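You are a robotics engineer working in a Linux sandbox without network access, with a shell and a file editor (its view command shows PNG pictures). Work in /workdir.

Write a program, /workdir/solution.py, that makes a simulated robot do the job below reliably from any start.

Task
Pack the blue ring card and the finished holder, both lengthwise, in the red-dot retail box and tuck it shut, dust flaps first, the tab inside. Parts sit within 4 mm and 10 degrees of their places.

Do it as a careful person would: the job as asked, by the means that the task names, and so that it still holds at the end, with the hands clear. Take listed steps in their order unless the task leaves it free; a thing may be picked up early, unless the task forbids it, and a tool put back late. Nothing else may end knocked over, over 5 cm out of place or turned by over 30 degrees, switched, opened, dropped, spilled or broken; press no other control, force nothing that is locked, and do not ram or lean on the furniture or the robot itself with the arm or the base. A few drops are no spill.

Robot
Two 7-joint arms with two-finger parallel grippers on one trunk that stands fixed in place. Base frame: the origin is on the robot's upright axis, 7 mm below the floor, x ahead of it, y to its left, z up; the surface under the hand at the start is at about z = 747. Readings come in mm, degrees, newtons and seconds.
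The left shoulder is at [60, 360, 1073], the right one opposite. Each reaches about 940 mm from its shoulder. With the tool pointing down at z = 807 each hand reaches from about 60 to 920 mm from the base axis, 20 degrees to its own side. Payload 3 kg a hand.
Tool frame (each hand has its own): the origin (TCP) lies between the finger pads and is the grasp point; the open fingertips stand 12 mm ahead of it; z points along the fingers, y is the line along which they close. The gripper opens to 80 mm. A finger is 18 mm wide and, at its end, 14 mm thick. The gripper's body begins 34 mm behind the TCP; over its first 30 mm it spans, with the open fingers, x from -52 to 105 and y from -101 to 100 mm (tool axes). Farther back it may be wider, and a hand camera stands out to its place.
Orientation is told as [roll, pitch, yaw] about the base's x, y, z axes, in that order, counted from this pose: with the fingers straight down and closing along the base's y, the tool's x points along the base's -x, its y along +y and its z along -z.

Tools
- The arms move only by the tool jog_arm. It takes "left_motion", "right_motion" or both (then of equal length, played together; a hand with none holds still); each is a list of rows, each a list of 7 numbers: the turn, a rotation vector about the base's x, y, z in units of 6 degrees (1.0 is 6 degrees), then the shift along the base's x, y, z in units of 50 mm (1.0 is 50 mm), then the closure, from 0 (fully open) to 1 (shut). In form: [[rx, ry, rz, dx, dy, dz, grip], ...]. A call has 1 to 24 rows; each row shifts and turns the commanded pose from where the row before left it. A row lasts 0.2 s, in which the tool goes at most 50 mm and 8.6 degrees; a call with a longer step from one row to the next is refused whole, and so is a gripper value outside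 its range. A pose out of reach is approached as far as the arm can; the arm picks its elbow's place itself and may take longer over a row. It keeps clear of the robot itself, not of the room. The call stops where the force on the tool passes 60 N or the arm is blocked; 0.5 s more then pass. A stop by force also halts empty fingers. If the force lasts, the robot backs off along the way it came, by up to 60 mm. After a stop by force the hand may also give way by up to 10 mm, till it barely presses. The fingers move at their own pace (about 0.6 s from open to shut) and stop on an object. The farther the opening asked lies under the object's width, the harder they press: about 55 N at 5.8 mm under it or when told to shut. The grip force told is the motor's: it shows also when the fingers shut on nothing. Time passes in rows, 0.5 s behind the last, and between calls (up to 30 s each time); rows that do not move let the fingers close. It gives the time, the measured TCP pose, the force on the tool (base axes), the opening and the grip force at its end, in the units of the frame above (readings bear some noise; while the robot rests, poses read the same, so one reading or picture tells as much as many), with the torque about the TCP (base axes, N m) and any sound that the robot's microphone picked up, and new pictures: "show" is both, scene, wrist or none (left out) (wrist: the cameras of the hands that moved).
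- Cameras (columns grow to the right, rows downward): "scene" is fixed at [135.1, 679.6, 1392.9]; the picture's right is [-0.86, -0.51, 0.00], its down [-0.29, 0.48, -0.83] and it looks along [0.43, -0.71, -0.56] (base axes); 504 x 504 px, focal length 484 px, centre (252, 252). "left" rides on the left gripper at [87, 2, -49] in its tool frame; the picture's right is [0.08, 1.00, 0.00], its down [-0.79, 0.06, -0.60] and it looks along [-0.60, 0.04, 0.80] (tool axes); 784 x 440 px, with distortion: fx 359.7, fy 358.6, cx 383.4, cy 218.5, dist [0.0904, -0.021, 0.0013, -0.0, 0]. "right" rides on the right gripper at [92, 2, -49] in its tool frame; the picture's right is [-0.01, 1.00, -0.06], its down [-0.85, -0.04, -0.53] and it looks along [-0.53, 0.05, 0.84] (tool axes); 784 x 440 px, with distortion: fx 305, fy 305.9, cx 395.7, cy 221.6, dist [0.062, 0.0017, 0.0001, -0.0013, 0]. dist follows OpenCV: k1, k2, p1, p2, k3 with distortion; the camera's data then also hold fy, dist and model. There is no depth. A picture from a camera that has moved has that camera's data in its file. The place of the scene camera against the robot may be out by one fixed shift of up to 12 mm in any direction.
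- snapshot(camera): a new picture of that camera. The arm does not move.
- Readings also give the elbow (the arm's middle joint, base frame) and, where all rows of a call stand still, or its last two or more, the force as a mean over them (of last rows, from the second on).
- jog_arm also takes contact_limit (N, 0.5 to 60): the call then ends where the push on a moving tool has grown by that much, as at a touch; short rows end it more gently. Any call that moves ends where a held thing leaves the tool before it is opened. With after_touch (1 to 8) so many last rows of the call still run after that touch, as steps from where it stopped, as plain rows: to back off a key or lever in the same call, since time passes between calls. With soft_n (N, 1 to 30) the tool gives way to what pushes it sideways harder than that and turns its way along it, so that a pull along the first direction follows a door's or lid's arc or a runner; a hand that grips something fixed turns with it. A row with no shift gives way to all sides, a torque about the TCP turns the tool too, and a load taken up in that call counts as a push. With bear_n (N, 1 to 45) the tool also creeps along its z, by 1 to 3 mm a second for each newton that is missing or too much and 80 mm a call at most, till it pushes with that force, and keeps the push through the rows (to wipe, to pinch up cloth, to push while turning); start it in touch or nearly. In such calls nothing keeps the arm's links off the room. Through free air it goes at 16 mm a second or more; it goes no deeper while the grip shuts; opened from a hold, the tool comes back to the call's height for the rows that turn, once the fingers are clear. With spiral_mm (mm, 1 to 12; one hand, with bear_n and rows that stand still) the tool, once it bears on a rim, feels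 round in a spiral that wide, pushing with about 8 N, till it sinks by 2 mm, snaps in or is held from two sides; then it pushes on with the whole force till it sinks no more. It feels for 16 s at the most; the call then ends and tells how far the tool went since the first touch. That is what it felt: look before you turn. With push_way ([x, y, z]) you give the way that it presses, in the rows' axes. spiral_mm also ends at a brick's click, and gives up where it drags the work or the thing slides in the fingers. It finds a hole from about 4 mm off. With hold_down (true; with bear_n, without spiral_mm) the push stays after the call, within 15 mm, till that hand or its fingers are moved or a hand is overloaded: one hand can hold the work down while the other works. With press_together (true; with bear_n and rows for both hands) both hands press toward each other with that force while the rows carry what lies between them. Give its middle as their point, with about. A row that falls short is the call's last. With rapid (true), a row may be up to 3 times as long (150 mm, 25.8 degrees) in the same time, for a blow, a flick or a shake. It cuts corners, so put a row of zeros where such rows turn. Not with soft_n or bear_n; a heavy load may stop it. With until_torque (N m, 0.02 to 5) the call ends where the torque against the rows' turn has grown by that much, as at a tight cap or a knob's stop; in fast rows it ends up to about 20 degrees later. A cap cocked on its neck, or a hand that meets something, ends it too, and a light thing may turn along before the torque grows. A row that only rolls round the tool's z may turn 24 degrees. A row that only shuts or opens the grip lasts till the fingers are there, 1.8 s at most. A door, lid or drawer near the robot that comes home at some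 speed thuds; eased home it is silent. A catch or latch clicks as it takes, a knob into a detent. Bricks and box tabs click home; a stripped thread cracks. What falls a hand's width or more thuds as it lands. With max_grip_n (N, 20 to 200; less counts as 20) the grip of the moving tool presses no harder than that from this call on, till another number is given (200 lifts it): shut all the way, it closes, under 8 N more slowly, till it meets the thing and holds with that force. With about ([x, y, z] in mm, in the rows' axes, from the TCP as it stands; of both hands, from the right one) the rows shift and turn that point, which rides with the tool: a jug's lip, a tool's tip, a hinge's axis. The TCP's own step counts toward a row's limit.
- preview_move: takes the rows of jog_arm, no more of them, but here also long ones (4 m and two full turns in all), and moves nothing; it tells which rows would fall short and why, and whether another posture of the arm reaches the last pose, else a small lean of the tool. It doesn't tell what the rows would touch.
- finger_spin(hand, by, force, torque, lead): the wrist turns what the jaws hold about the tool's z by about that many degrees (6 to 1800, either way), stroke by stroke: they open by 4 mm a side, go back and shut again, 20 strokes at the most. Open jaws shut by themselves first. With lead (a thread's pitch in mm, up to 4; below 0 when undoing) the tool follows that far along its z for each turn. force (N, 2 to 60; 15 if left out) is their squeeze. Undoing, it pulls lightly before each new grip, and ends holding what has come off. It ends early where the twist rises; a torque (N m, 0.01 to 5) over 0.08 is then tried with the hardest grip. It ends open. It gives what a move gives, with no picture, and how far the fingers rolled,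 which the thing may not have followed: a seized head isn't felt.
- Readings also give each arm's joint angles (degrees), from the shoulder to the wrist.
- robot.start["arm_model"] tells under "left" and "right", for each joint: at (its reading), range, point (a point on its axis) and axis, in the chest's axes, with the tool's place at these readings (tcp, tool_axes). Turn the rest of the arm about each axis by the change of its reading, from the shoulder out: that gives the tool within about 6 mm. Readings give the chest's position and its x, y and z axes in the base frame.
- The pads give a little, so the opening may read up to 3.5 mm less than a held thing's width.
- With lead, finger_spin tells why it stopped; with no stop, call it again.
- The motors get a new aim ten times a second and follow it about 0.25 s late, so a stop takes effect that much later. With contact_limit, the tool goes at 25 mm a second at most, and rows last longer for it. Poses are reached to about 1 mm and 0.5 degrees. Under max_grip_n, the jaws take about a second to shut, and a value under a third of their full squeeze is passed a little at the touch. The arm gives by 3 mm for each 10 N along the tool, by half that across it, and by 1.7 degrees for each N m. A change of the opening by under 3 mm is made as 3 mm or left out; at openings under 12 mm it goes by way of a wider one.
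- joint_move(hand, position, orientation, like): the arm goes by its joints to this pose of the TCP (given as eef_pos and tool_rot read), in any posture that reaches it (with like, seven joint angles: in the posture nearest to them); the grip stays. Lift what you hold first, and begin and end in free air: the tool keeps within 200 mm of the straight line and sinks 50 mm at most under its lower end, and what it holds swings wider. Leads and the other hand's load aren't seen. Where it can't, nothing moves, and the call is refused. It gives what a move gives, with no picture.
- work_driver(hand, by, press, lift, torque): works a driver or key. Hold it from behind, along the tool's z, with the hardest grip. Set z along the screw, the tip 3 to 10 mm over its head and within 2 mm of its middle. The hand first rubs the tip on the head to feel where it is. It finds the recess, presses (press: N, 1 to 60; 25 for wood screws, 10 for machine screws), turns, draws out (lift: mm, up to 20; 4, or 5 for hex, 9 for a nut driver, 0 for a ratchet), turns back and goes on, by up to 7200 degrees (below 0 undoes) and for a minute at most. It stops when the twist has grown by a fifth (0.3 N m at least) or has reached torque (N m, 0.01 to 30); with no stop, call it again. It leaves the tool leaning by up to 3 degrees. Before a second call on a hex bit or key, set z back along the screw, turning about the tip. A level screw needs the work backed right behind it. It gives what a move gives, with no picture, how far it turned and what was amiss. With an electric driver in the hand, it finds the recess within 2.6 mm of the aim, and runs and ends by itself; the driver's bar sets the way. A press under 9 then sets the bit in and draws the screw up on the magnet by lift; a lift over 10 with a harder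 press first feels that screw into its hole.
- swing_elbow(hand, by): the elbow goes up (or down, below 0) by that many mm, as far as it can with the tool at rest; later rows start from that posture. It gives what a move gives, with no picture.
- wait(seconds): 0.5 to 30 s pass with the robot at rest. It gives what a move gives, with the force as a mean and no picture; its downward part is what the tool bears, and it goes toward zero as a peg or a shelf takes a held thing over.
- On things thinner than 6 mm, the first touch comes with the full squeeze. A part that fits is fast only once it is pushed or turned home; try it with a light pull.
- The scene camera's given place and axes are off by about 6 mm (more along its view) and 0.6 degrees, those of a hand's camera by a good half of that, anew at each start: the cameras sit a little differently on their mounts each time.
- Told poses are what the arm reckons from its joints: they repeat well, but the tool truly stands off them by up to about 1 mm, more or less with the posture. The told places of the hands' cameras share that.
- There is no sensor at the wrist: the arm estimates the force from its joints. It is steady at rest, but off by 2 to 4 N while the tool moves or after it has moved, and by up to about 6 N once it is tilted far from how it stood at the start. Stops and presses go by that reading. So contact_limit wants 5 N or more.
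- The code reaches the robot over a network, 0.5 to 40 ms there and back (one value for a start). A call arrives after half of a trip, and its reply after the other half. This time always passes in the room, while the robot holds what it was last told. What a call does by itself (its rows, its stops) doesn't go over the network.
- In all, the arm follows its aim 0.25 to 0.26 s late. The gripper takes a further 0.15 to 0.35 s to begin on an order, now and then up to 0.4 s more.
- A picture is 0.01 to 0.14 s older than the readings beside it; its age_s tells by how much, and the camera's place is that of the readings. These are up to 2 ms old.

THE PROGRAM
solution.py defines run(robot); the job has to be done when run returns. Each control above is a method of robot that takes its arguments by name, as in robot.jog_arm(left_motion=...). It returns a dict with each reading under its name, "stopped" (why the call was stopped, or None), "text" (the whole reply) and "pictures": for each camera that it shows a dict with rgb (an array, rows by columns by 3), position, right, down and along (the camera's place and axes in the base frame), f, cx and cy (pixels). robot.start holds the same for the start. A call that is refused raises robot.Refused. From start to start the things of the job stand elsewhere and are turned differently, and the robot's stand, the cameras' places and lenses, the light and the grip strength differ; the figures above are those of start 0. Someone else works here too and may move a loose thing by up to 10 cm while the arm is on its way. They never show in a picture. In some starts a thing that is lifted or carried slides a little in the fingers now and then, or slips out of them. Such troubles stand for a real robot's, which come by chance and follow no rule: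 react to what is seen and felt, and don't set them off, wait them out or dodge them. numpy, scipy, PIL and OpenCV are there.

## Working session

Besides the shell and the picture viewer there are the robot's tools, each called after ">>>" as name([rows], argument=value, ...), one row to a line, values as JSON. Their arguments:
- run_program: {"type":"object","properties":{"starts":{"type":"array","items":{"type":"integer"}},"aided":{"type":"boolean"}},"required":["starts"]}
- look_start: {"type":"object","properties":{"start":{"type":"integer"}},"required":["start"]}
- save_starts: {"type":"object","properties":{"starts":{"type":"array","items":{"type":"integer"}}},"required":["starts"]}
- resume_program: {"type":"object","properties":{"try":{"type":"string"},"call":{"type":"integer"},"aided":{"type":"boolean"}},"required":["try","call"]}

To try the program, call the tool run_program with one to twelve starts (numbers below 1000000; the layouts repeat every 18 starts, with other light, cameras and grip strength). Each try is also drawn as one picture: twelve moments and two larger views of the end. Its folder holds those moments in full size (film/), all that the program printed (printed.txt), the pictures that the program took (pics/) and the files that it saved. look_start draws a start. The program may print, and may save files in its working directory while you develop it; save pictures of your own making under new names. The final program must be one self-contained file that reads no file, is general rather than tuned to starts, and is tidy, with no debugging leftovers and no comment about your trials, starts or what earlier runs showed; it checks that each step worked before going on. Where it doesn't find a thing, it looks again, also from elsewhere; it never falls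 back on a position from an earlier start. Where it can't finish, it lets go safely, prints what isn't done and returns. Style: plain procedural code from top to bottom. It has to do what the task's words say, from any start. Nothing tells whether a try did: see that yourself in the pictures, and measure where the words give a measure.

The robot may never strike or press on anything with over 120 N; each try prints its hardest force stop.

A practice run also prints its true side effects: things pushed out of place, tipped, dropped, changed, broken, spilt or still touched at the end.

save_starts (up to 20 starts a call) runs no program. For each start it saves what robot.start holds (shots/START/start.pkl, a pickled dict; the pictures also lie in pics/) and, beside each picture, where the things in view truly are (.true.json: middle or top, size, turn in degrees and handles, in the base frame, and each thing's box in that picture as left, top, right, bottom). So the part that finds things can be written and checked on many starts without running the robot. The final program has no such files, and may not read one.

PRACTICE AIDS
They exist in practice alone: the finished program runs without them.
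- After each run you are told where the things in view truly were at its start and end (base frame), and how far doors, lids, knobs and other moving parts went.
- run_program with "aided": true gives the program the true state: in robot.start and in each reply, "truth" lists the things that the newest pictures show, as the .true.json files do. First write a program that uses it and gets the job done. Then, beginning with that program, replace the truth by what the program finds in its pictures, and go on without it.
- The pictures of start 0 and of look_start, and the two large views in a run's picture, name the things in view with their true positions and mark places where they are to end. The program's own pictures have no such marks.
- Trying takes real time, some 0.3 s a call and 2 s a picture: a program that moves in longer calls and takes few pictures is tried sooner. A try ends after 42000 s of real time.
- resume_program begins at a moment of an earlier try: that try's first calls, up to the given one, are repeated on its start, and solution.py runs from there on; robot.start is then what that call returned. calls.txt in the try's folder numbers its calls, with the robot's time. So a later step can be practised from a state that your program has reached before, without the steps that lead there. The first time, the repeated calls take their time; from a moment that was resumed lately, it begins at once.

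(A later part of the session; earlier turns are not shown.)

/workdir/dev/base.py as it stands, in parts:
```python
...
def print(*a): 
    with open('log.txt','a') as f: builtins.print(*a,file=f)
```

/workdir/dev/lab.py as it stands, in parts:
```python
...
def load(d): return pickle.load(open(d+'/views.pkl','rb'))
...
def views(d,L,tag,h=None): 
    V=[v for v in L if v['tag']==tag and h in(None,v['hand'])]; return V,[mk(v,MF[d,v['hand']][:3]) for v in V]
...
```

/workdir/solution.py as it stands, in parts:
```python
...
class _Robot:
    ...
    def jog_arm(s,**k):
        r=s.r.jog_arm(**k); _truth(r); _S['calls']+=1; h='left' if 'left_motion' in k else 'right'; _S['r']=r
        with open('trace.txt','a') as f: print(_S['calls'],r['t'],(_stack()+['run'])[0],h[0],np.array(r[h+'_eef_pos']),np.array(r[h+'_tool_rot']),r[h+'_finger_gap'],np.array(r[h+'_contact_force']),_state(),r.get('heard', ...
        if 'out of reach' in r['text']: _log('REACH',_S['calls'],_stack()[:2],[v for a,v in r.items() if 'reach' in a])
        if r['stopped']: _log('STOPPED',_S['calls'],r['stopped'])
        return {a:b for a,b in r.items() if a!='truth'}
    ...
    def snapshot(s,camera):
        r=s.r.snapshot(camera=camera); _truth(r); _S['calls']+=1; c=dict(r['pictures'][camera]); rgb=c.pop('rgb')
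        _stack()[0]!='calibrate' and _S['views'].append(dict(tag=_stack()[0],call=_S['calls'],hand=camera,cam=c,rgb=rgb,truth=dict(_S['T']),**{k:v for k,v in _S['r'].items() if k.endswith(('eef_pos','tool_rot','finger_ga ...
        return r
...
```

View /workdir/start0/pics/000_scene.png

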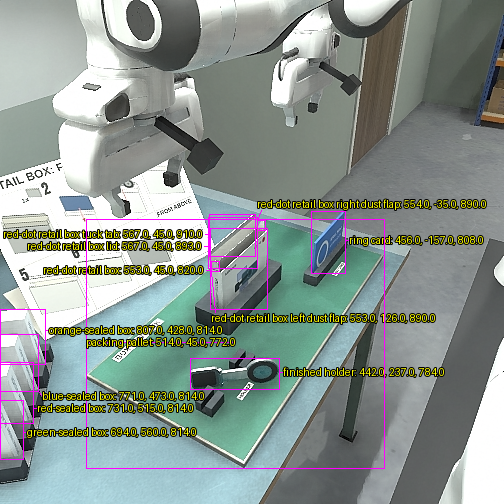

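```bash
cd /workdir && ls runs/035_start39 runs/035_start39/film | head -40; ls dev pics | head -120; ls shots/0 shots/0/pics; python -c "
import json
d=json.load(open('shots/0/pics/000_scene.true.json'))
print(json.dumps(d)[:5000])"
```

```text
runs/035_start39:
calls.txt
film
film.png
log.txt
pics
printed.txt
solution.py
trace.txt
views.pkl

runs/035_start39/film:
00_0s.png
01_25s.png
02_44s.png
03_69s.png
04_94s.png
05_116s.png
06_147s.png
07_175s.png
08_222s.png
09_278s.png
10_329s.png
11_402s.png
dev:
ba.py
base.py
build.sh
cal.py
cam.py
e1.py
e2.py
e3.py
e4.py
e5.py
e6.py
e7.py
e8.py
e9.py
ed.py
frames.py
fz.py
good_026.py
lab.py
land.py
mont.py
mounts.pkl
mounts_f.pkl
rel.py
sum.sh
t1.py
t2.py
t3.py
t4.py
t5.py
t6.py
t7.py
t8.py
t9.py
table.py
tk.py
tr.py
vw.py
wrap.py
x1.py
x2.py
x3.py
zoom.py

pics:
shots/0:
pics
start.pkl

shots/0/pics:
000_left.json
000_left.png
000_left.true.json
000_right.json
000_right.png
000_right.true.json
000_scene.json
000_scene.png
000_scene.true.json
{"time_s": 0.0, "things": [{"name": "ring card", "centre": [456.0, -157.0, 808.0], "size": [154.0, 5.0, 98.0], "yaw": 90.0, "tilt": 0, "foot_top_z": [758.0, 857.0], "box": [311, 211, 345, 273]}, {"name": "finished holder", "centre": [442.0, 237.0, 784.0], "size": [144.0, 55.0, 6.0], "yaw": -142.0, "tilt": 91, "foot_top_z": [752.0, 815.0], "box": [190, 358, 279, 389]}, {"name": "red-dot retail box right dust flap", "centre": [554.0, -35.0, 890.0], "handles": [[552.0, -37.0, 897.0]], "moves": "turns", "axis": [1.0, 0.01, 0.0], "pivot": [554.0, -35.0, 881.0], "now": 92.0, "shut_open": [0.0, 90.0], "box": [257, 220, 265, 230]}, {"name": "red-dot retail box left dust flap", "centre": [553.0, 126.0, 890.0], "handles": [[551.0, 127.0, 897.0]], "moves": "turns", "axis": [-1.0, -0.01, 0.0], "pivot":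 [553.0, 126.0, 881.0], "now": 92.0, "shut_open": [0.0, 90.0], "box": [211, 261, 219, 271]}, {"name": "red-dot retail box tuck tab", "centre": [567.0, 45.0, 910.0], "handles": [[567.0, 45.0, 913.0]], "moves": "turns", "axis": [0.01, -1.0, 0.0], "pivot": [568.0, 45.0, 904.0], "now": 20.0, "shut_open": [90.0, 22.0], "box": [209, 214, 255, 256]}, {"name": "red-dot retail box lid", "centre": [567.0, 45.0, 893.0], "handles": [[568.0, 45.0, 900.0]], "moves": "turns", "axis": [-0.01, 1.0, 0.0], "pivot": [565.0, 45.0, 882.0], "now": 100.0, "shut_open": [0.0, 110.0], "box": [208, 217, 257, 268]}, {"name": "red-dot retail box", "centre": [553.0, 45.0, 820.0], "size": [162.0, 25.0, 123.0], "yaw": -90.0, "tilt": 0, "foot_top_z": [758.0, 881.0], "box": [210, 228, 267, 309]}, {"name": "packing pallet", "centre": [514.0, 45.0, 772.0], "size": [610.0, 315.0, 51.0], "yaw": -90.0, "tilt": 0, "foot_top_z": [747.0, 798.0], "box": [86, 219, 384, 468]}, {"name": "blue-sealed box", "centre": [771.0, 473.0, 814.0], "size": [165.0, 25.0, 126.0], "yaw": -139.0, "tilt": 0, "foot_top_z": [751.0, 877.0], "box": [0, 334, 38, 391]}, {"name": "red-sealed box", "centre": [731.0, 515.0, 814.0], "size": [165.0, 25.0, 126.0], "yaw": -139.0, "tilt": 0, "foot_top_z": [751.0, 877.0], "box": [0, 362, 33, 423]}, {"name": "orange-sealed box", "centre": [807.0, 428.0, 814.0], "size": [165.0, 25.0, 126.0], "yaw": -139.0, "tilt": 0, "foot_top_z": [751.0, 877.0], "box": [0, 309, 45, 364]}, {"name": "green-sealed box", "centre": [694.0, 560.0, 814.0], "size": [165.0, 25.0, 126.0], "yaw": -139.0, "tilt": 0, "foot_top_z": [751.0, 877.0], "box": [0, 400, 23, 459]}]}
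```

```bash
cd /workdir
grep -n " lower_into_box l " runs/035_start44/trace.txt | cut -c1-220; sed -n 205,215p runs/035_start44/calls.txt | cut -c1-150
cat > dev/x4.py <<'E'
import time, numpy as np
def run(robot):
    def log(r):
        t=r['truth']; t=t.get('things',t) if isinstance(t,dict) else t
        T={x['name']:x for x in t}; b=T['red-dot retail box']
        with open('log.txt','a') as f: print(r.get('t'),b['centre'],b['tilt'],*[(np.array(T[n]['centre'])-b['centre'],T[n]['tilt'],T[n]['foot_top_z']) for n in('ring card','finished holder') if n in T],file=f)
    r=robot.jog_arm(left_motion=[[0,0,0,0,0,0,1]],show='none'); log(r)
    r=robot.jog_arm(left_motion=[[0,0,0,0,0,0.002,1-12.5/80]],show='none'); log(r)
    for i in range(20):
        log(robot.snapshot(camera='left'))
E
cp dev/x4.py solution.py
```

```text
137:192 234.7 lower_into_box l [561.5  84.3 836.8] [ 0.2 -0.1 -1.1] 5.6 [-0.1  4.  -4.7] box t0 | card 6.1,-0.4,-9 t0 y-179 h0 | holder -97.9,190.0,4 t90 y95 h8 | L92 R92 lid 140 tab 11   # [ 238  249 1324] [ 34  25  -5 
141:197 244.8 lower_into_box l [ 599.7 -148.2  952.8] [  0.4  -1.4 -95.8] 5.6 [ 0.9 -0.2 -0.5] box t0 | card 6.1,-0.4,-9 t0 y-179 h0 | holder -0.2,2.0,119 t90 y0 h12 | L92 R92 lid 140 tab 11   # [ 270  190 1257] [ 36  41
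142:198 247.3 lower_into_box l [ 600.2 -148.   906. ] [  0.4  -1.5 -95.8] 5.6 [-2.3  1.3  0.7] box t0 | card 6.1,-0.4,-9 t0 y-179 h0 | holder 0.8,2.1,72 t90 y0 h12 | L92 R92 lid 140 tab 11   # [ 278  184 1241] [ 36  44  
143:199 248.8 lower_into_box l [ 599.4 -148.2  890.2] [  0.4  -1.5 -95.8] 5.6 [-0.1  2.3  1.2] box t0 | card 6.1,-0.4,-9 t0 y-179 h0 | holder -0.2,2.0,56 t90 y0 h11 | L92 R92 lid 140 tab 11   # [ 281  182 1236] [ 36  46 
144:200 249.7 lower_into_box l [ 599.3 -148.5  890.1] [ -0.3  -0.9 -96.1] 5.6 [ 0.9  3.2 -1.8] box t0 | card 6.1,-0.4,-9 t0 y-179 h0 | holder -0.2,2.0,57 t89 y0 h10 | L92 R92 lid 140 tab 11   # [ 282  181 1233] [ 36  46 
145:201 252.1 lower_into_box l [ 599.2 -148.4  890.2] [ -0.3  -0.9 -96.1] 12.6 [0.1 2.  1.6] box t0 | card 6.1,-0.4,-9 t0 y-179 h0 | holder -4.2,1.6,-33 t98 y0 h7 | L91 R91 lid 140 tab 12 thud  # [ 282  181 1233] [ 36  4
146:202 253.4 lower_into_box l [ 599.2 -148.   935.1] [ -0.4  -0.9 -96.1] 12.6 [ 1.7  2.6 -1. ] box t0 | card 6.1,-0.4,-9 t0 y-179 h0 | holder -4.2,1.6,-33 t98 y0 h7 | L91 R91 lid 140 tab 12   # [ 274  187 1249] [ 36  43
205 259.8 s jog_arm
206 259.8 s snapshot
207 261.5 s jog_arm
208 262.2 s jog_arm
209 262.3 s snapshot
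210 263.6 s jog_arm
211 264.3 s jog_arm
212 264.4 s snapshot
213 268.0 s jog_arm
214 269.6 s jog_arm
215 270.5 s jog_arm
```

>>> resume_program(try="035_start44", call=200, aided=true)

```text
start 44: the program ran to its end; ended at 252 s after 22 calls; force stops 0; side effects: none; picture: runs/036_start44/film.png
truly, at the start (base frame, mm): ring card middle [485.0, -307.0, 793.0], turned 84.0 degrees; finished holder middle [524.0, 84.0, 768.0], turned -1.0 degrees; red-dot retail box left dust flap middle [613.0, -33.0, 876.0], turned to 92.0 degrees (shut 0.0, open 90.0); red-dot retail box right dust flap middle [597.0, -195.0, 876.0], turned to 92.0 degrees (shut 0.0, open 90.0); green-sealed box middle [699.0, 314.0, 798.0], turned -101.0 degrees; red-dot retail box tuck tab middle [619.0, -115.0, 897.0], turned to 20.0 degrees (shut 90.0, open 22.0); red-sealed box middle [756.0, 302.0, 798.0], turned -101.0 degrees; red-dot retail box lid middle [618.0, -115.0, 879.0], turned to 100.0 degrees (shut 0.0, open 110.0); blue-sealed box middle [813.0, 293.0, 798.0], turned -101.0 degrees; orange-sealed box middle [870.0, 280.0, 798.0], turned -101.0 degrees; ribbed foam stand middle [785.0, 298.0, 748.0], turned -101.0 degrees; red-dot retail box middle [604.0, -114.0, 805.0], turned -96.0 degrees; packing pallet middle [565.0, -110.0, 757.0], turned -96.0 degrees
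truly, at the end (base frame, mm): ring card middle [609.0, -115.0, 796.0], turned 85.0 degrees; finished holder middle [602.0, -112.0, 772.0], turned -95.0 degrees; red-dot retail box lid middle [623.0, -116.0, 875.0], turned to 139.9 degrees (shut 0.0, open 110.0); red-dot retail box tuck tab middle [636.0, -117.0, 888.0], turned to 11.5 degrees (shut 90.0, open 22.0); red-dot retail box right dust flap middle [596.0, -195.0, 876.0], turned to 91.4 degrees (shut 0.0, open 90.0); red-dot retail box middle [603.0, -114.0, 805.0], turned -96.0 degrees; packing pallet middle [565.0, -110.0, 757.0], turned -96.0 degrees; retail box leaflet middle [844.0, -183.0, 864.0], turned -97.0 degrees
truly, parts that move: red-dot retail box left dust flap turns from 0 (shut) to 90 (open) degrees: 92 at the start, 91.4 to 92 on the way, 91.4 at the end; red-dot retail box right dust flap turns from 0 (shut) to 90 (open) degrees: 92 at the start, 91.4 to 92 on the way, 91.4 at the end; red-dot retail box tuck tab turns from 90 (shut) to 22 (open) degrees: 20 at the start, -0 to 20 on the way, 11.5 at the end; red-dot retail box lid turns from 0 (shut) to 110 (open) degrees: 100 at the start, 100 to 175 on the way, 139.9 at the end
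```

```bash
cd /workdir && cat runs/036_start44/log.txt; tail -22 runs/036_start44/calls.txt | tr '\n' ';'
```

```text
250.5 [603.0, -114.0, 805.0] 0 (array([ 6., -1., -9.]), 0, [746.0, 846.0]) (array([ 0.,  2., 57.]), 89, [829.0, 895.0])
251.6 [603.0, -114.0, 805.0] 0 (array([ 6., -1., -9.]), 0, [746.0, 846.0]) (array([ -1.,   2., -33.]), 91, [740.0, 803.0])
None [603.0, -114.0, 805.0] 0 (array([ 6., -1., -9.]), 0, [746.0, 846.0]) (array([ -1.,   2., -33.]), 91, [740.0, 803.0])
None [603.0, -114.0, 805.0] 0 (array([ 6., -1., -9.]), 0, [746.0, 846.0]) (array([ -1.,   2., -33.]), 91, [740.0, 803.0])
None [603.0, -114.0, 805.0] 0 (array([ 6., -1., -9.]), 0, [746.0, 846.0]) (array([ -1.,   2., -33.]), 91, [740.0, 803.0])
None [603.0, -114.0, 805.0] 0 (array([ 6., -1., -9.]), 0, [746.0, 846.0]) (array([ -1.,   2., -33.]), 91, [740.0, 803.0])
None [603.0, -114.0, 805.0] 0 (array([ 6., -1., -9.]), 0, [746.0, 846.0]) (array([ -1.,   2., -33.]), 91, [740.0, 803.0])
None [603.0, -114.0, 805.0] 0 (array([ 6., -1., -9.]), 0, [746.0, 846.0]) (array([ -1.,   2., -33.]), 91, [740.0, 803.0])
None [603.0, -114.0, 805.0] 0 (array([ 6., -1., -9.]), 0, [746.0, 846.0]) (array([ -1.,   2., -33.]), 91, [740.0, 803.0])
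None [603.0, -114.0, 805.0] 0 (array([ 6., -1., -9.]), 0, [746.0, 846.0]) (array([ -1.,   2., -33.]), 91, [740.0, 803.0])
None [603.0, -114.0, 805.0] 0 (array([ 6., -1., -9.]), 0, [746.0, 846.0]) (array([ -1.,   2., -33.]), 91, [740.0, 803.0])
None [603.0, -114.0, 805.0] 0 (array([ 6., -1., -9.]), 0, [746.0, 846.0]) (array([ -1.,   2., -33.]), 91, [740.0, 803.0])
None [603.0, -114.0, 805.0] 0 (array([ 6., -1., -9.]), 0, [746.0, 846.0]) (array([ -1.,   2., -33.]), 91, [740.0, 803.0])
None [603.0, -114.0, 805.0] 0 (array([ 6., -1., -9.]), 0, [746.0, 846.0]) (array([ -1.,   2., -33.]), 91, [740.0, 803.0])
None [603.0, -114.0, 805.0] 0 (array([ 6., -1., -9.]), 0, [746.0, 846.0]) (array([ -1.,   2., -33.]), 91, [740.0, 803.0])
None [603.0, -114.0, 805.0] 0 (array([ 6., -1., -9.]), 0, [746.0, 846.0]) (array([ -1.,   2., -33.]), 91, [740.0, 803.0])
None [603.0, -114.0, 805.0] 0 (array([ 6., -1., -9.]), 0, [746.0, 846.0]) (array([ -1.,   2., -33.]), 91, [740.0, 803.0])
None [603.0, -114.0, 805.0] 0 (array([ 6., -1., -9.]), 0, [746.0, 846.0]) (array([ -1.,   2., -33.]), 91, [740.0, 803.0])
None [603.0, -114.0, 805.0] 0 (array([ 6., -1., -9.]), 0, [746.0, 846.0]) (array([ -1.,   2., -33.]), 91, [740.0, 803.0])
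None [603.0, -114.0, 805.0] 0 (array([ 6., -1., -9.]), 0, [746.0, 846.0]) (array([ -1.,   2., -33.]), 91, [740.0, 803.0])
None [603.0, -114.0, 805.0] 0 (array([ 6., -1., -9.]), 0, [746.0, 846.0]) (array([ -1.,   2., -33.]), 91, [740.0, 803.0])
None [603.0, -114.0, 805.0] 0 (array([ 6., -1., -9.]), 0, [746.0, 846.0]) (array([ -1.,   2., -33.]), 91, [740.0, 803.0])
201 250.5 s jog_arm;202 251.6 s jog_arm;203 251.6 s snapshot;204 251.7 s snapshot;205 251.7 s snapshot;206 251.7 s snapshot;207 251.8 s snapshot;208 251.8 s snapshot;209 251.8 s snapshot;210 251.8 s snapshot;211 251.9 s snapshot;212 251.9 s snapshot;213 251.9 s snapshot;214 252.0 s snapshot;215 252.0 s snapshot;216 252.0 s snapshot;217 252.1 s snapshot;218 252.1 s snapshot;219 252.1 s snapshot;220 252.2 s snapshot;221 252.2 s snapshot;222 252.2 s snapshot;
```

```bash
cd /workdir && cat dev/x3.py; ls -d runs/02[789]_* runs/030_*; for d in runs/029_* runs/030_*; do echo == $d; cat $d/log.txt $d/printed.txt 2>/dev/null | cut -c1-200 | head -40; done
```

```text
"""Pack the ring card and the holder into the red-dot retail box and tuck it shut.

Box frame: origin in the middle of the rim, x towards the lid's hinge, y along
the box to the left, z up.  Sizes are nominal millimetres; every frame carries
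the scale that the cameras measured.
"""
from collections import namedtuple
from contextlib import suppress
from itertools import combinations
from types import SimpleNamespace

import cv2
import numpy as np
from scipy.spatial.transform import Rotation

Frame = namedtuple("Frame", "origin axes scale")
View = namedtuple("View", "origin axes lens dist rgb levels")
Part = namedtuple("Part", "name hand colour top rise model crest face grips hang place lean release")

X, Y, Z = np.eye(3)
HERE = Frame(np.zeros(3), np.eye(3), 1.0)
BENCH = Frame(np.array([530.0, 0.0, 880.0]), np.eye(3), 1.0)  # where the search begins
SIDE = {"left": 1, "right": -1}
OTHER = {"left": "right", "right": "left"}
TOOL_DOWN = np.diag([-1.0, 1.0, -1.0])
BRIGHT, DARK, ANY = np.ones(3) / 3, -np.ones(3) / 3, np.zeros(3)
RED, GREEN, BLUE = np.array([[1.0, -1.0, 0.0], [-1.0, 0.7, 0.0], [-1.0, -0.4, 1.0]])
DOT_PLACE = np.array([-12.5, -67.3, -13.5])
HINGE = (11.8, 0, 0.5)
CARD_TOP = -22.5  # the packed card's top edge against the rim
TIP = 12.0  # how far the fingertips stand ahead of the TCP
TUCK_GAP = 56
BOX_LEAN = 2.6  # degrees by which the box is leant back while it is shut
BOX_GIVE = 5.0  # how far the rim, the pad and the arms give while the tab is bent


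class Trouble(Exception):
    """A step could not be done."""


class OutOfReach(Trouble):
    """An arm stopped short of a pose."""


# ---------------------------------------------------------------- geometry

def turn(axis, degrees):
    return Rotation.from_rotvec(np.multiply(axis, degrees), degrees=True).as_matrix()


def at(frame, x, y, z):
    """The base point that lies at these true millimetres in a frame."""
    return frame.origin + frame.axes @ [x, y, z]


def within(frame, point):
    return (point - frame.origin) @ frame.axes


def subframe(frame, x, y, z, axes=np.eye(3)):
    """A frame at these nominal millimetres in another one."""
    origin = frame.origin + frame.scale * frame.axes @ [x, y, z]
    return Frame(origin, frame.axes @ axes, frame.scale)


def relative(frame, inner):
    """Express inner (a frame or a view) in a frame's axes."""
    return inner._replace(origin=within(frame, inner.origin), axes=frame.axes.T @ inner.axes)


def carried(frame, inner):
    """The opposite of relative."""
    return inner._replace(origin=at(frame, *inner.origin), axes=frame.axes @ inner.axes)


def tool_pose(frame, x, y, z, yaw, pitch=0):
    return carried(frame, Frame(np.array([x, y, z]), turn(Z, yaw) @ turn(Y, pitch) @ TOOL_DOWN, 1.0))


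def heading(frame):
    return np.degrees(np.arctan2(frame.axes[1, 0], frame.axes[0, 0]))


# ------------------------------------------------------------- edge models
# A model is a list of short edges [start, end, normal, colour].  Each bounds a
# face with that outward normal, which lies to its left as seen from outside
# and stands out from its surroundings by that colour.

def edges(points, normal, colour):
    model = []
        stops = np.linspace(a, b, 2 + int(np.linalg.norm(np.subtract(b, a)) / 20))
        model += [[p, q, normal, colour] for p, q in zip(stops, stops[1:])]
    return model


def strip(a, b, normal, width, colour):
    """The two long sides of a narrow face that runs from a to b."""
    side = np.cross(normal, np.subtract(b, a))
    side = side * width / 2 / np.linalg.norm(side)
    return edges([a - side, b - side], normal, colour) + edges([b + side, a + side], normal, colour)


def arc(x, y, z, radius, first, last, count):
    angles = np.radians(np.linspace(first, last, count + 1))
    return [np.array([x, y + radius * np.cos(a), z + radius * np.sin(a)]) for a in angles]


def mirrored(model, axis):
    flip = 1 - 2 * axis
    return [[b * flip, a * flip, normal * flip, colour] for a, b, normal, colour in model]


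def top_face(x, y, z, colour):
    """A level rectangle of these half sizes."""
    return edges([(x, -y, z), (x, y, z), (-x, y, z), (-x, -y, z), (x, -y, z)], Z, colour)


def uprights(x, y, top, bottom, colour):
    """The four upright edges of a block of these half sizes."""
    corner = (edges([(-x, y, top), (-x, y, bottom)], -X, colour)
              + edges([(-x, y, bottom), (-x, y, top)], Y, colour))
    side = corner + mirrored(corner, Y)
    return side + mirrored(side, X)


PALLET = top_face(156, 305.5, 0, GREEN)
RED_DOT = edges(arc(*DOT_PLACE, 6.5, 360, 0, 8), -X, RED)
BOX_FRONT = edges([(-11.05, -80, 0), (-11.05, 80, 0)], Z, BRIGHT) + RED_DOT + uprights(12.5, 82.5, -3, -80, ANY)
BOX = BOX_FRONT + edges([(-12.35, 80, 0), (-12.35, -80, 0)], Z, BRIGHT)

CARD_EDGE = top_face(2.5, 78, 0, BLUE)
CARD = CARD_EDGE + uprights(2.5, 78, -3, -75, BLUE)
CARD_FACE = (edges([(2.5, 78, -20), (2.5, 78, -100)], -X, BLUE)
             + edges([(-2.5, 78, -100), (-2.5, -78, -100), (-2.5, -78, -20)], -X, BLUE))

DISC_TOP = arc(0, -45, 0, 27.5, 45, 135, 4)
HOLDER_TOP = (strip((0.5, -19, 10.5), (0.5, 20, 10.5), Z, 4.7, BRIGHT)
              + strip((0.5, 29, 21.5), (0.5, 67, 21.5), Z, 4.7, BRIGHT)
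              + [edge for a, b in zip(DISC_TOP, DISC_TOP[1:])
                 for edge in strip(a, b, np.cross(b - a, X) / np.linalg.norm(b - a), 5.7, BRIGHT)])
HOLDER_FACE = (edges(arc(-2.85, -45, 0, 25, 360, 0, 14), -X, DARK)
               + edges(arc(-2.85, -45, 0, 16, 0, 360, 10), -X, DARK)
               + edges([(-2.85, 70, 16.5), (-2.85, 70, -16.5), (-2.85, 32.5, -16.5),
                        (-2.85, 32.5, 16.5), (-2.85, 70, 16.5)], -X, DARK))

# Lid, tab and flap stand along z of a frame on their hinge.
TAB_TIP = edges([(-0.6, 66, 34.3), (-0.6, -50, 34.3)], Z, BRIGHT)
TAB_INSIDE = edges([(-0.6, -66, 34.3), (-0.6, 66, 34.3)], -X, BRIGHT)
LID = strip((0.4, -78, 11.2), (0.4, 78, 11.2), X, 22.8, BRIGHT)
FLAP = edges([(0.4, 10.5, 3), (0.4, 3, 18), (0.4, -6, 18), (0.4, -7, 3)], X, BRIGHT)

# top: height of the standing part's top edge against the rim; rise: that edge over its frame;
# grips: where it may be taken; hang: how far it hangs under the hand; place: its x and y over the box;
# lean: how it is let go, so that it lands without sliding along the box;
# release: the lowest height at which the fingers stay off the lid.
RING_CARD = Part("ring card", "right", BLUE, top=-25, rise=0, model=CARD, crest=CARD_EDGE, face=CARD_FACE,
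                 grips=((0, -2), (-30, -2), (30, -2)), hang=100, place=(7.3, -0.5), lean=0, release=31)
HOLDER = Part("holder", "left", BRIGHT, top=-79, rise=19, model=HOLDER_TOP + HOLDER_FACE,
              crest=HOLDER_TOP, face=HOLDER_FACE,
              grips=((-39, 26), (42, 20)), hang=60, place=(0.6, 2), lean=-4.5, release=25)


# ------------------------------------------------------------------ vision

def project(view, points):
    local = (points - view.origin) @ view.axes
    depth = np.maximum(local[..., 2], 1.0)
    x, y = np.clip(local[..., 0] / depth, -2, 2), np.clip(local[..., 1] / depth, -2, 2)
    k1, k2, p1, p2, k3 = view.dist
    r2 = np.minimum(x * x + y * y, 2.5)
    gain = 1 + r2 * (k1 + r2 * (k2 + r2 * k3))
    u = x * gain + 2 * p1 * x * y + p2 * (r2 + 2 * x * x)
    v = y * gain + 2 * p2 * x * y + p1 * (r2 + 2 * y * y)
    return np.stack([u, v], -1) * np.diag(view.lens)[:2] + view.lens[:2, 2]


def sight_line(view, pixel):
    ray = view.axes @ [*cv2.undistortPoints(np.array(pixel, float), view.lens, view.dist).ravel(), 1]
    return ray / np.linalg.norm(ray)


def sample(image, pixels):
    """Image values at a 2-D array of pixels; NaN outside the picture."""
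    return cv2.remap(image, pixels.astype(np.float32), None, cv2.INTER_LINEAR,
                     borderMode=cv2.BORDER_CONSTANT, borderValue=(np.nan,) * 3)


def colours_at(view, frame, points):
    """The colours seen at a 2-D array of nominal points in a frame."""
    return sample(view.levels[1], project(view, frame.origin + frame.scale * np.array(points) @ frame.axes.T))


def make_view(picture):
    rgb = picture["rgb"].astype(np.float32)
    rgb /= rgb.mean()
    lens = np.array([[picture["f"], 0, picture["cx"]],
                     [0, picture.get("fy", picture["f"]), picture["cy"]], [0, 0, 1.0]])
    return View(np.array(picture["position"], float),
                np.column_stack([picture[key] for key in ("right", "down", "along")]),
                lens, np.array(picture.get("dist", np.zeros(5)), float), rgb,
                {blur: cv2.GaussianBlur(rgb, (0, 0), 0.8 * blur) for blur in (1, 2, 4)})


def blank_fingers(view, tool, gap):
    for side in (1, -1):
        corners = [at(tool, x, side * (gap / 2 + y), z) for x in (-11, 11)
                   for y, z in ((-2, 14), (17, 14), (-2, -9), (30, -30))]
        hull = cv2.convexHull(project(view, np.array(corners)).astype(np.int32))
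        for image in view.levels.values():
            cv2.fillConvexPoly(image, hull, (np.nan,) * 3)


def contrasts(view, model, origins, matrices, blur):
    """The contrast across each edge in each pose; NaN where it can't be seen."""
    start, end, normal, colour = np.transpose(model, (1, 0, 2))
    placed = np.stack([start, end])[:, None] @ matrices.transpose(0, 2, 1) + origins[:, None]
    sight = view.origin - placed[0]
    facing = ((normal @ matrices.transpose(0, 2, 1)) * sight).sum(-1) / np.linalg.norm(sight, axis=-1)
    a, b = project(view, placed)
    across = (b - a)[..., ::-1] * [1, -1]
    across *= blur / (np.linalg.norm(across, axis=-1, keepdims=True) + 1e-6)
    image = view.levels[blur]
    spots = [a + share * (b - a) for share in (0.1, 0.3, 0.5, 0.7, 0.9)]
    step = np.mean([sample(image, p + across) - sample(image, p - across) for p in spots], 0)
    contrast = np.where(colour.any(1), (step * colour).sum(-1), 0.5 * np.abs(step).mean(-1))
    return np.where(np.median(facing, 0) > 0.08, contrast, np.nan)


def support_of(views, model, frame):
    """1 where all the visible edges of a model are sharp, 0 where none is."""
    found = np.hstack([contrasts(view, np.array(model, float), frame.origin[None],
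                                 frame.scale * frame.axes[None], 1) for view in views])
    return np.nansum(np.tanh(found / 0.08)) / max(np.isfinite(found).sum(), len(model) / 4)


def fit(views, model, guess, shift=(0, 0, 0), tilt=(0, 0, 0), grow=0.0, blurs=(4, 2, 1), seeds=600):
    """Fit a model within these ranges (mm and degrees, in its own axes) of a guess.

    A cloud of poses is drawn again and again round its best members.
    Gives the best frame and its support.
    """
    model, ranges = np.array(model, float), np.array([*shift, *tilt, grow], float)
    rng = np.random.default_rng(0)

    def poses(cloud):
        change = np.clip(cloud, -1, 1) * ranges
        axes = guess.axes @ Rotation.from_rotvec(change[:, 3:6], degrees=True).as_matrix()
        return guess.origin + change[:, :3] @ guess.axes.T, axes, guess.scale * (1 + change[:, 6])

    def evidence(cloud, blur):
        origins, axes, scales = poses(cloud)
        return np.hstack([contrasts(v, model, origins, axes * scales[:, None, None], blur) for v in views])

    cloud = rng.uniform(-1, 1, (seeds, 7))
    for blur in blurs:
        for _ in range(16 if blur == blurs[-1] else 6):
            votes = np.arcsinh(evidence(cloud, blur) / 0.05)
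            usual = np.nansum(votes, 0) / np.maximum(np.isfinite(votes).sum(0), 1)
            scores = np.where(np.isfinite(votes), votes, usual).sum(1)
            best = cloud[np.argsort(-scores)[:30]]
            a, b, c = best[rng.integers(0, 30, (3, 120))]
            cloud = np.vstack([best, np.clip(a + 0.7 * (b - c), -1, 1)])
    frame = Frame(*(values[0] for values in poses(best[:1])))
    return frame, support_of(views, model, frame)


def red_rays(view):
    """Sight lines to the small red spots of a picture."""
    red, green, blue = np.moveaxis(view.levels[1], 2, 0)
    mask = (red > 1.5 * green) & (red > 1.25 * blue) & (red > 0.35)
    _, _, stats, centres = cv2.connectedComponentsWithStats(mask.astype(np.uint8))
    return [(view.origin, sight_line(view, centre))
            for area, centre in zip(stats[1:, cv2.CC_STAT_AREA], centres[1:]) if 5 < area < 1500]


def red_points(views):
    """Places where sight lines to red spots from two pictures meet."""
    points = []
    for (a, u), (b, v) in combinations([ray for view in views for ray in red_rays(view)], 2):
        reach = np.linalg.lstsq(np.column_stack([u, -v]), b - a, rcond=None)[0]
        p, q = a + reach[0] * u, b + reach[1] * v
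        if 100 < reach.min() and reach.max() < 800 and np.linalg.norm(p - q) < 6:
            points.append((p + q) / 2)
    places = []
    while points and len(places) < 5:
        near = np.linalg.norm(np.array(points) - np.array(points)[:, None], axis=2) < 15
        group = near[near.sum(1).argmax()]
        places.append(np.median(np.array(points)[group], 0))
        points = list(np.array(points)[~group])
    return places


def likely_lines(views, box, height, colour):
    """Frames on the best straight streaks of a colour at about one height round the box."""
    x, y = np.mgrid[-320:200:2.0, -440:440:2.0]
    level = np.stack([x, y, np.full_like(x, height)], -1)
    maps = np.array([[colours_at(view, box, level + z * Z) for view in views] for z in (-6, 0, 6)]) @ colour
    shared = np.nan_to_num(np.fmin.reduce(maps, 1)).max(0)
    shared = cv2.morphologyEx(shared, cv2.MORPH_TOPHAT, np.ones((21, 21)))
    shared[np.isfinite(maps[1]).sum(0) < 2] = 0
    corners = np.mgrid[-15:42:2j, -87:87:2j, height:30:2j].reshape(3, -1).T
    for view in views:
        eye = within(box, view.origin) / box.scale
        shadow = eye + (corners - eye) * (height - eye[2]) / (corners - eye)[:, 2:]
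        cv2.fillConvexPoly(shared, cv2.convexHull(((shadow - level[0, 0])[:, 1::-1] / 2).astype(np.int32)), 0)
    u, v = np.mgrid[-70:71:2.0, -70:71:2.0]
    headings, answers = np.arange(-90, 90, 4), []
    for angle in np.radians(headings):
        across = (u * np.cos(angle) + v * np.sin(angle)) / 5
        ridge = (1 - across ** 2) * np.exp(-across ** 2 / 2) * (np.hypot(u, v) < 70)
        answers.append(cv2.filter2D(shared, -1, ridge))
    strength, lines = np.max(answers, 0), []
    for _ in range(4):
        cell = np.unravel_index(strength.argmax(), x.shape)
        angle = headings[np.argmax([answer[cell] for answer in answers])]
        lines.append(subframe(box, *level[cell], turn(Z, angle)))
        strength[np.hypot(x - x[cell], y - y[cell]) < 50] = 0
    return lines


# ------------------------------------------------------------------ motion

def tool(reply, hand):
    turned = Rotation.from_euler("xyz", reply[hand + "_tool_rot"], degrees=True).as_matrix()
    return Frame(np.array(reply[hand + "_eef_pos"], float), turned @ TOOL_DOWN, 1.0)


def move(rig, hand, *poses, step=40, gap=None, rest=0, **options):
    """Go through poses by at most step mm a row, then stand still for rest rows."""
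< truncated lines 331-665 >
..., held, box, x, touch + z) for x, z in
                ((0, 30), (0, 6), (start, 4), (start, -depth), (end, -depth), (end, 4), (0, 6))]
        move(rig, part.hand, *path[:2], step=12)
        move(rig, part.hand, *path[2:], step=1.5)
        view, = look(rig, part.hand, [pose_over_box(part, held, box, -5, hover)], gap=0)
        card_x = card_in_box(view, box)
        if card_x is not None and card_x > 2:
            return card_x
    raise Trouble("the ring card does not stand up in the box")


def lower_into_box(rig, part, held, box, card_x):
    hand, x, hover = part.hand, part.place[0] * box.scale, part.hang + 34
    move(rig, hand, raised(rig.aim[hand], 40), step=15)
    travel(rig, hand, pose_over_box(part, held, box, x - 2, hover), box.origin[2] + hover + 15, step=30)
    held = measure_held(rig, part, held, box)
    if card_x is not None:
        if card_x < 2:
            card_x = stand_card_up(rig, part, held, box, card_x, hover)
            held = measure_held(rig, part, held, box)
        x = np.clip(card_x - 6.5 * box.scale, -2, x)
    move(rig, hand, pose_over_box(part, held, box, x - 2, hover),
         pose_over_box(part, held, box, x - 2, part.release + 15), step=12)
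    settle(rig, hand, pose_over_box(part, held, box, x, part.release), step=8)
    if not holding(rig, hand):
        raise Trouble(f"the {part.name} slipped out of the fingers")
    move(rig, hand, gap=12.5, rest=7)
    move(rig, hand, raised(rig.aim[hand], 45), step=15)


def pack(rig, part, box, views):
    """Put a part into the box, which its hand has just measured in these views."""
    for _ in range(3):
        card_x = None if part is RING_CARD else card_in_box(views[1], box)
        grip, held = pick(rig, part, box)
        try:
            lower_into_box(rig, part, held, box, card_x)
        except Trouble as trouble:
            print(f"Trying again: {trouble}.")
            if holding(rig, part.hand):
                travel(rig, part.hand, raised(grip, 30), box.origin[2] + part.hang + 50, step=25)
                move(rig, part.hand, grip, step=5)
            move(rig, part.hand, gap=14, rest=5)
        park(rig, OTHER[part.hand], box)
        box, views = measure_box(rig, part.hand, box)
        if is_packed(rig, part, box, views[1]):
            return box
    raise Trouble(f"the {part.name} is not in the box")


# -------------------------------------------------------- shutting the box

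def fold_flap(rig, box, end):
    """Sweep the dust flap at one end inwards and crease it."""
    hinge = subframe(box, 0, 82 * end, 0, turn(Z, 90 * end))
    for deeper in range(3):
        path = [tool_pose(box, -1.5, end * (82.5 * box.scale + y), z + TIP, 0) for y, z in
                ((23, 45), (23, 8), (-3, 8), (-9, 3), (-19, 2), (-19, -1 - deeper))]
        travel(rig, "left", path[0], path[0].origin[2])
        move(rig, "left", gap=1, rest=1)
        move(rig, "left", path[1], step=20)
        move(rig, "left", *path[2:], step=6, rest=4)
        move(rig, "left", raised(path[-1], 50), step=15)
        views = look(rig, "left", [tool_pose(box, 45, 85 * end, 70, 0)])
        model = mirrored(FLAP, Y) if end > 0 else FLAP
        _, angle, support = tilt_about_hinge(views, model, hinge, 0, 80, (0, 2, 0))
        if support > 0.5 and angle < 65:
            return
    raise Trouble("a dust flap does not stay folded")


def leant_back(box):
    return subframe(subframe(box, 12.5, 0, -125, turn(Y, BOX_LEAN)), -12.5, 0, 125)


def steady_box(rig, box):
    """Put the right fingers loosely round the box's end and lean it back, so that nothing in it tips.

    Gives the way back.
    """
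    end = -82.5 * box.scale
    path = [tool_pose(box, 0, end + y, z, 90, -60) for y, z in ((-60, 60), (-35, -5), (1, -24))]
    travel(rig, "right", path[0], box.origin[2] + 100, gap=45)
    move(rig, "right", path[1])
    settle(rig, "right", path[2], step=10)
    move(rig, "right", gap=25 * box.scale + 1.5, rest=4)
    move(rig, "right", carried(leant_back(box), relative(box, path[2])), step=0.4)
    return path[::-1]


def release_box(rig, way_back):
    move(rig, "right", way_back[0], step=0.2)
    move(rig, "right", gap=45, rest=5)
    move(rig, "right", *way_back[1:], step=15)


def pad_edge(box, x, z):
    """The left tool pose that puts the front finger's inner tip edge here."""
    return tool_pose(box, x + TUCK_GAP / 2, 0, z + TIP, -90)


def stand_lid_up(rig, box, tip):
    """Bring the lid upright with the insides of the fingers.  Gives the tab's new tip."""
    for further in range(5):
        if tip is None or tip[0] > 20:
            path = ((-8, 50), (-8, 18), (7.5 - 1.5 * further - TUCK_GAP, 18), (-33, 18), (-33, 50))
        elif tip[0] < 3:
            path = ((-20, 50), (-20, 18), (13 + 4 * further, 18), (-8, 18), (-8, 50))
        else:
            return tip
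        path = [pad_edge(box, x, z) for x, z in path]
        travel(rig, "left", path[0], path[0].origin[2], gap=TUCK_GAP)
        move(rig, "left", *path[1:], step=4)
        tip = find_tab(rig, box)
    raise Trouble("the lid does not stand upright")


def tuck_path(scale):
    """Where the pad's edge goes to curl the tab under the lid and lead it behind the front wall."""
    path = []
    for lid, tab in np.radians([(85, 85), (78, 102), (68, 113), (55, 116), (43, 117),
                                (32, 117), (25, 114), (19, 109)]):
        x = HINGE[0] - 22.4 * np.cos(lid) - 7 * np.cos(lid - tab)
        z = HINGE[2] + 22.4 * np.sin(lid) + 7 * np.sin(lid - tab)
        path.append((scale * x + BOX_GIVE, scale * z))
    return path


def tuck_tab(rig, box):
    for attempt, lead in enumerate((0, 1.5, -1, 3, 0)):
        x, _, z = stand_lid_up(rig, box, find_tab(rig, box) if attempt else None)
        move(rig, "left", pad_edge(box, x + 5.3, z + 18))
        settle(rig, "left", pad_edge(box, x + 5.3, z + 4), step=8)
        path = [pad_edge(box, x + 5.3, z - 1)] + [pad_edge(box, u + lead, v) for u, v in tuck_path(box.scale)]
        move(rig, "left", *path, step=1.5, rest=2)
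        move(rig, "left", pad_edge(box, -15, 3), step=0.8)
        move(rig, "left", pad_edge(box, -22, 12), pad_edge(box, -22, 45), step=6)
        if lid_angle(rig, box) is not None:
            return
    raise Trouble("the tab does not go inside")


def press_lid(rig, box):
    for depth in (0, 1.5, 3):
        move(rig, "left", pad_edge(box, 2, 45), pad_edge(box, 2, 15), step=20)
        move(rig, "left", pad_edge(box, 2, 11), pad_edge(box, 0, 5), pad_edge(box, -0.5, -depth), step=1, rest=2)
        move(rig, "left", pad_edge(box, -0.5, 4), step=1)
        move(rig, "left", pad_edge(box, 2, 45), step=8)
        angle = lid_angle(rig, box)
        if angle is None:
            break
        if angle < 5:
            return
    raise Trouble("the lid does not stay shut")


def let_go(rig):
    """Open each hand a little and draw it back along its fingers."""
    for hand in SIDE:
        try:
            pose = rig.aim[hand] = tool(rig.reply, hand)
            move(rig, hand, gap=min(rig.reply[hand + "_finger_gap"] + 14, 80), rest=5)
            back = pose._replace(origin=at(pose, 0, 0, -50))
            move(rig, hand, back, raised(back, 60), step=15)
        except (Trouble, rig.robot.Refused) as trouble:
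            print(f"The {hand} hand could not draw back: {trouble}")


def run(robot):
    rig = SimpleNamespace(robot=robot, reply=robot.start, mount={})
    rig.aim = {hand: tool(rig.reply, hand) for hand in SIDE}
    rig.gap = {hand: min(robot.start[hand + "_finger_gap"], 80) for hand in SIDE}
    to_do = ["pack the ring card", "pack the holder", "fold the dust flaps", "tuck the box shut"]
    try:
        for hand in SIDE:
            park(rig, OTHER[hand], BENCH)
            calibrate(rig, hand)
        box = find_box(rig)
        park(rig, "left", box)
        box, views = bend_lid_back(rig, box)
        box = pack(rig, RING_CARD, box, views)
        to_do.pop(0)

        park(rig, "right", box)
        box, views = measure_box(rig, "left", box)
        box = pack(rig, HOLDER, box, views)
        to_do.pop(0)

        for end in (1, -1):
            fold_flap(rig, box, end)
        to_do.pop(0)

        park(rig, "left", box)
        way_back = steady_box(rig, measure_box(rig, "right", box)[0])
        box, _ = measure_box(rig, "left", leant_back(box))
        tuck_tab(rig, box)
        press_lid(rig, box)
        release_box(rig, way_back)
        print("The card and the holder are packed, and the box is tucked shut.")
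    except (Trouble, robot.Refused) as trouble:
        print(f"Stopped: {trouble}. Not done: {', '.join(to_do)}.")
    let_go(rig)


# ===================== practice wrapper: logging only =====================
import pickle, sys, time
np.set_printoptions(precision=1,suppress=True,linewidth=200)
_S=dict(T={},views=[],calls=0)
def _log(*a):
    with open('log.txt','a') as f: print(*a,file=f)
def _truth(r):
    t=r.get('truth')
    if isinstance(t,dict): t=t.get('things',t)
    if t: _S['T'].update({x['name']:x for x in t})
def _tbox():
    T=_S['T']; b=T['red-dot retail box']; l=T['red-dot retail box lid']; ax=l['axis']; s=T['packing pallet']['size'][0]/620
    A=turn(Z,0.5*(np.degrees(np.arctan2(-ax[0],ax[1]))+b['yaw']+90))
    return Frame(0.5*(np.array(b['centre'])+[0,0,62.5*s]+np.array(l['pivot'])-s*A@[11.8,0,0.5]),A,s)
def _state():
    T=_S['T']
    try: f=_tbox()
    except KeyError: return ''
    b=T['red-dot retail box']; out=f"box t{b['tilt']}"
    for n in('ring card','finished holder'):
        if n in T:
            d=(np.array(T[n]['centre'])-b['centre'])@f.axes; t=T[n]
            out+=f" | {n.split()[1]} {d[0]:.1f},{d[1]:.1f},{d[2]:.0f} t{t['tilt']} y{(t['yaw']-b['yaw']+180)%360-180:.0f} h{t['foot_top_z'][1]-t['foot_top_z'][0]-(100 if 'card' in n else 56)*f.scale:.0f}"
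    g=lambda n:T.get('red-dot retail box '+n,{}).get('now',-1)
    return out+f" | L{g('left dust flap'):.0f} R{g('right dust flap'):.0f} lid {g('lid'):.0f} tab {g('tuck tab'):.0f}"
def _stack(): 
    f=sys._getframe(2); n=[]
    while f and f.f_code.co_name!='_run0':
        if f.f_code.co_name[0] not in '_<' and f.f_code.co_name not in('look','photograph','run','look_across','move','travel','settle','run_path'): n.append(f.f_code.co_name)
        f=f.f_back
    return n or ["run"]
class _Robot:
    def __init__(s,r): s.r=r; s.start=r.start; s.Refused=r.Refused; _truth(r.start)
    def jog_arm(s,**k):
        r=s.r.jog_arm(**k); _truth(r); _S['calls']+=1; h='left' if 'left_motion' in k else 'right'; _S['r']=r
        with open('trace.txt','a') as f: print(_S['calls'],r['t'],(_stack()+['run'])[0],h[0],np.array(r[h+'_eef_pos']),np.array(r[h+'_tool_rot']),r[h+'_finger_gap'],np.array(r[h+'_contact_force']),_state(),r.get('heard',''),r['stopped'] or '',file=f)
        if 'out of reach' in r['text']: _log('REACH',_S['calls'],_stack()[:2],[v for a,v in r.items() if 'reach' in a])
        if r['stopped']: _log('STOPPED',_S['calls'],r['stopped'])
        return {a:b for a,b in r.items() if a!='truth'}
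    def snapshot(s,camera):
        r=s.r.snapshot(camera=camera); _truth(r); _S['calls']+=1; c=dict(r['pictures'][camera]); rgb=c.pop('rgb')
        _stack()[0]!='calibrate' and _S['views'].append(dict(tag=_stack()[0],call=_S['calls'],hand=camera,cam=c,rgb=rgb,truth=dict(_S['T']),**{k:v for k,v in _S['r'].items() if k.endswith(('eef_pos','tool_rot','finger_gap'))}))
        return r
_fit=fit
def fit(views,model,guess,*a,**k):
    t=time.process_time(); f,q=_fit(views,model,guess,*a,**k); n=_stack(); e=''
    name=[a for a,b in globals().items() if b is model and a.isupper()]
    try:
        b=_tbox(); r=relative(b,f)
        if n[0]!='mount_by_fingers': e=f"{r.origin} {Rotation.from_matrix(r.axes).as_euler('xyz',degrees=True)} s{100*(f.scale/b.scale-1):.1f}"
    except KeyError: pass
    _log(' ',_S['calls'],'<'.join(n[:2]),*name,f'{q:.2f}',e or f"{f.origin} {Rotation.from_matrix(f.axes).as_euler('xyz',degrees=True)} {f.scale:.3f}",f'{time.process_time()-t:.1f}s')
    return f,q
def _wrap(n):
    g=globals()[n]
    def _w(*a,**k):
        if isinstance(a[0],SimpleNamespace): _S['rig']=a[0]
        r=g(*a,**k); _log(_S['calls'],n,r if isinstance(r,(bool,np.bool_)) else np.round(r,1) if isinstance(r,(float,np.ndarray)) else '-' if r is None else '',_state()); return r
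    globals()[n]=_w
for _n in('calibrate','bend_lid_back','pick','measure_held','lower_into_box','card_in_box','holder_in_box','stand_card_up','fold_flap','steady_box','press_lid','release_box','stand_lid_up','lid_angle','let_go'): _wrap(_n)
_run0=run
def _vary(robot): pass
def run(robot):
    _vary(robot)
    try: _run0(_Robot(robot))
    finally:
        for v in _S['views']: v['mount']=tuple(_S['rig'].mount.get(v['hand']) or HERE) if 'rig' in _S else tuple(HERE)
        pickle.dump(_S['views'],open('views.pkl','wb'))
def _th():
    T=_S['T']; t=T['finished holder']; s=T['packing pallet']['size'][0]/620; th=np.degrees((t['foot_top_z'][1]-t['foot_top_z'][0]-56*s)/(146*s))
    return Frame(np.array(t['centre']),turn(Z,t['yaw']+90)@turn(X,-th),s),t['tilt']
def run(robot):
    robot=_Robot(robot)
    rig = SimpleNamespace(robot=robot, reply=robot.start, mount={'left':HERE,'right':HERE})
    rig.aim = {hand: tool(rig.reply, hand) for hand in SIDE}
    rig.gap = {hand: 80 for hand in SIDE}
    park(rig,'right',BENCH); look(rig,'left',survey_poses('left',BENCH)[:1]); box=_tbox()
    V=[(-39,26,12.5),(-39,26,30),(-5,9,12.5),(-28,21,12.5)]*5
    for y,z,gap in V:
        h,tilt=_th()
        if abs(tilt-90)>8: break
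        h=h._replace(axes=turn(Z,heading(h))@turn(X,-3.3))
        grip=choose_grip(HOLDER._replace(grips=((y,z),)),h,box)
        travel(rig,'left',raised(grip,35),rig.aim['left'].origin[2],gap=30); settle(rig,'left',grip,step=10)
        move(rig,'left',gap=0,rest=1,max_grip_n=45); held=relative(grip,h)
        move(rig,'left',raised(grip,40))
        p=carried(subframe(box,-130,60,-5,turn(X,-4.5)),relative(held,HERE))
        travel(rig,'left',p,p.origin[2]); settle(rig,'left',p)
        a,_=_th(); move(rig,'left',gap=gap,rest=7); b,tilt=_th()
        print((y,gap),np.round(within(box,b.origin)-within(box,a.origin))[:2],round(heading(b)-heading(a)),end=' | ')
runs/027_start2
runs/028_start2
runs/028_start31
runs/028_start4
runs/029_start2
runs/029_start31
runs/030_start2
== runs/029_start2
(-39, 12.5) [-1.  1.] 0 | (-39, 30) [0. 0.] 0 | (-5, 12.5) [-1. -0.] 0 | (-28, 12.5) [0. 0.] 0 | (-39, 12.5) [-1. -0.] 0 | (-39, 30) [-1. -0.] 0 | (-5, 12.5) [-1. -0.] 0 | (-28, 12.5) [-1. -0.] -1 | (
== runs/029_start31
(-39, 12.5) [-1.  1.] 0 | (-39, 30) [0. 1.] 0 | (-5, 12.5) [-1.  1.] 0 | (-28, 12.5) [0. 0.] -2 | (-39, 12.5) [-1.  1.] 0 | (-39, 30) [0. 0.] 0 | (-5, 12.5) [-1.  1.] 0 | (-28, 12.5) [-1.  2.] 0 | (-3
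== runs/030_start2
1 0 -0.3 0 [('finished holder', [532.0, -51.0, 789.0], 91, -91.0), ('red-dot retail box', [533.0, -52.0, 823.0], 0, -92.0)]
```

```bash
cd /workdir && cat > /tmp/q.py <<'E'
import pickle,glob
for d in sorted(glob.glob('/workdir/runs/035_start4*')):
    V=pickle.load(open(d+'/views.pkl','rb')); T=V[5]['truth']
    c=[v['call'] for v in V if v['tag']=='pick' and v['hand']=='left']
    print(d[-2:],T['red-dot retail box']['centre'],T['ring card']['centre'],T['ring card']['yaw'],T['finished holder']['centre'],T['finished holder']['yaw'],c)
E
python /tmp/q.py; grep -n "^def " dev/lab.py
```

```text
40 [572.0, -107.0, 821.0] [454.0, -299.0, 809.0] 85.0 [478.0, 83.0, 784.0] 171.0 [201]
41 [493.0, -68.0, 817.0] [400.0, -262.0, 805.0] 90.0 [404.0, 107.0, 782.0] 6.0 [188]
42 [572.0, -20.0, 811.0] [489.0, -220.0, 799.0] 94.0 [481.0, 159.0, 775.0] -25.0 [188]
43 [540.0, 0.0, 804.0] [440.0, -191.0, 792.0] 89.0 [450.0, 192.0, 771.0] -91.0 [188]
44 [604.0, -114.0, 805.0] [485.0, -307.0, 793.0] 84.0 [524.0, 84.0, 768.0] -1.0 [188]
45 [533.0, 6.0, 806.0] [415.0, -178.0, 794.0] 88.0 [438.0, 194.0, 773.0] -90.0 [188]
46 [532.0, -3.0, 820.0] [444.0, -207.0, 807.0] 93.0 [432.0, 168.0, 784.0] -15.0 [188]
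47 [583.0, 32.0, 819.0] [492.0, -160.0, 807.0] 91.0 [475.0, 210.0, 785.0] 36.0 [189]
4:def load(d): return pickle.load(open(d+'/views.pkl','rb'))
5:def toolf(v,h=None):
7:def mk(v,mount=np.zeros(3),blank=True):
11:def overlay(view,items,centre=None,half=None,N=(520,400)):
24:def sheet(T,cols):
31:def tbox(v,s=None):
36:def views(d,L,tag,h=None): 
38:def diff(t,f): return np.r_[within(t,f.origin),Rotation.from_matrix(t.axes.T@f.axes).as_rotvec(degrees=True),100*(f.scale/t.scale-1)]
39:def tholder(v):
42:def tcard(v):
45:def ortho(w,f,a,b,ra,rb,k,off=(0,0,0)):
```

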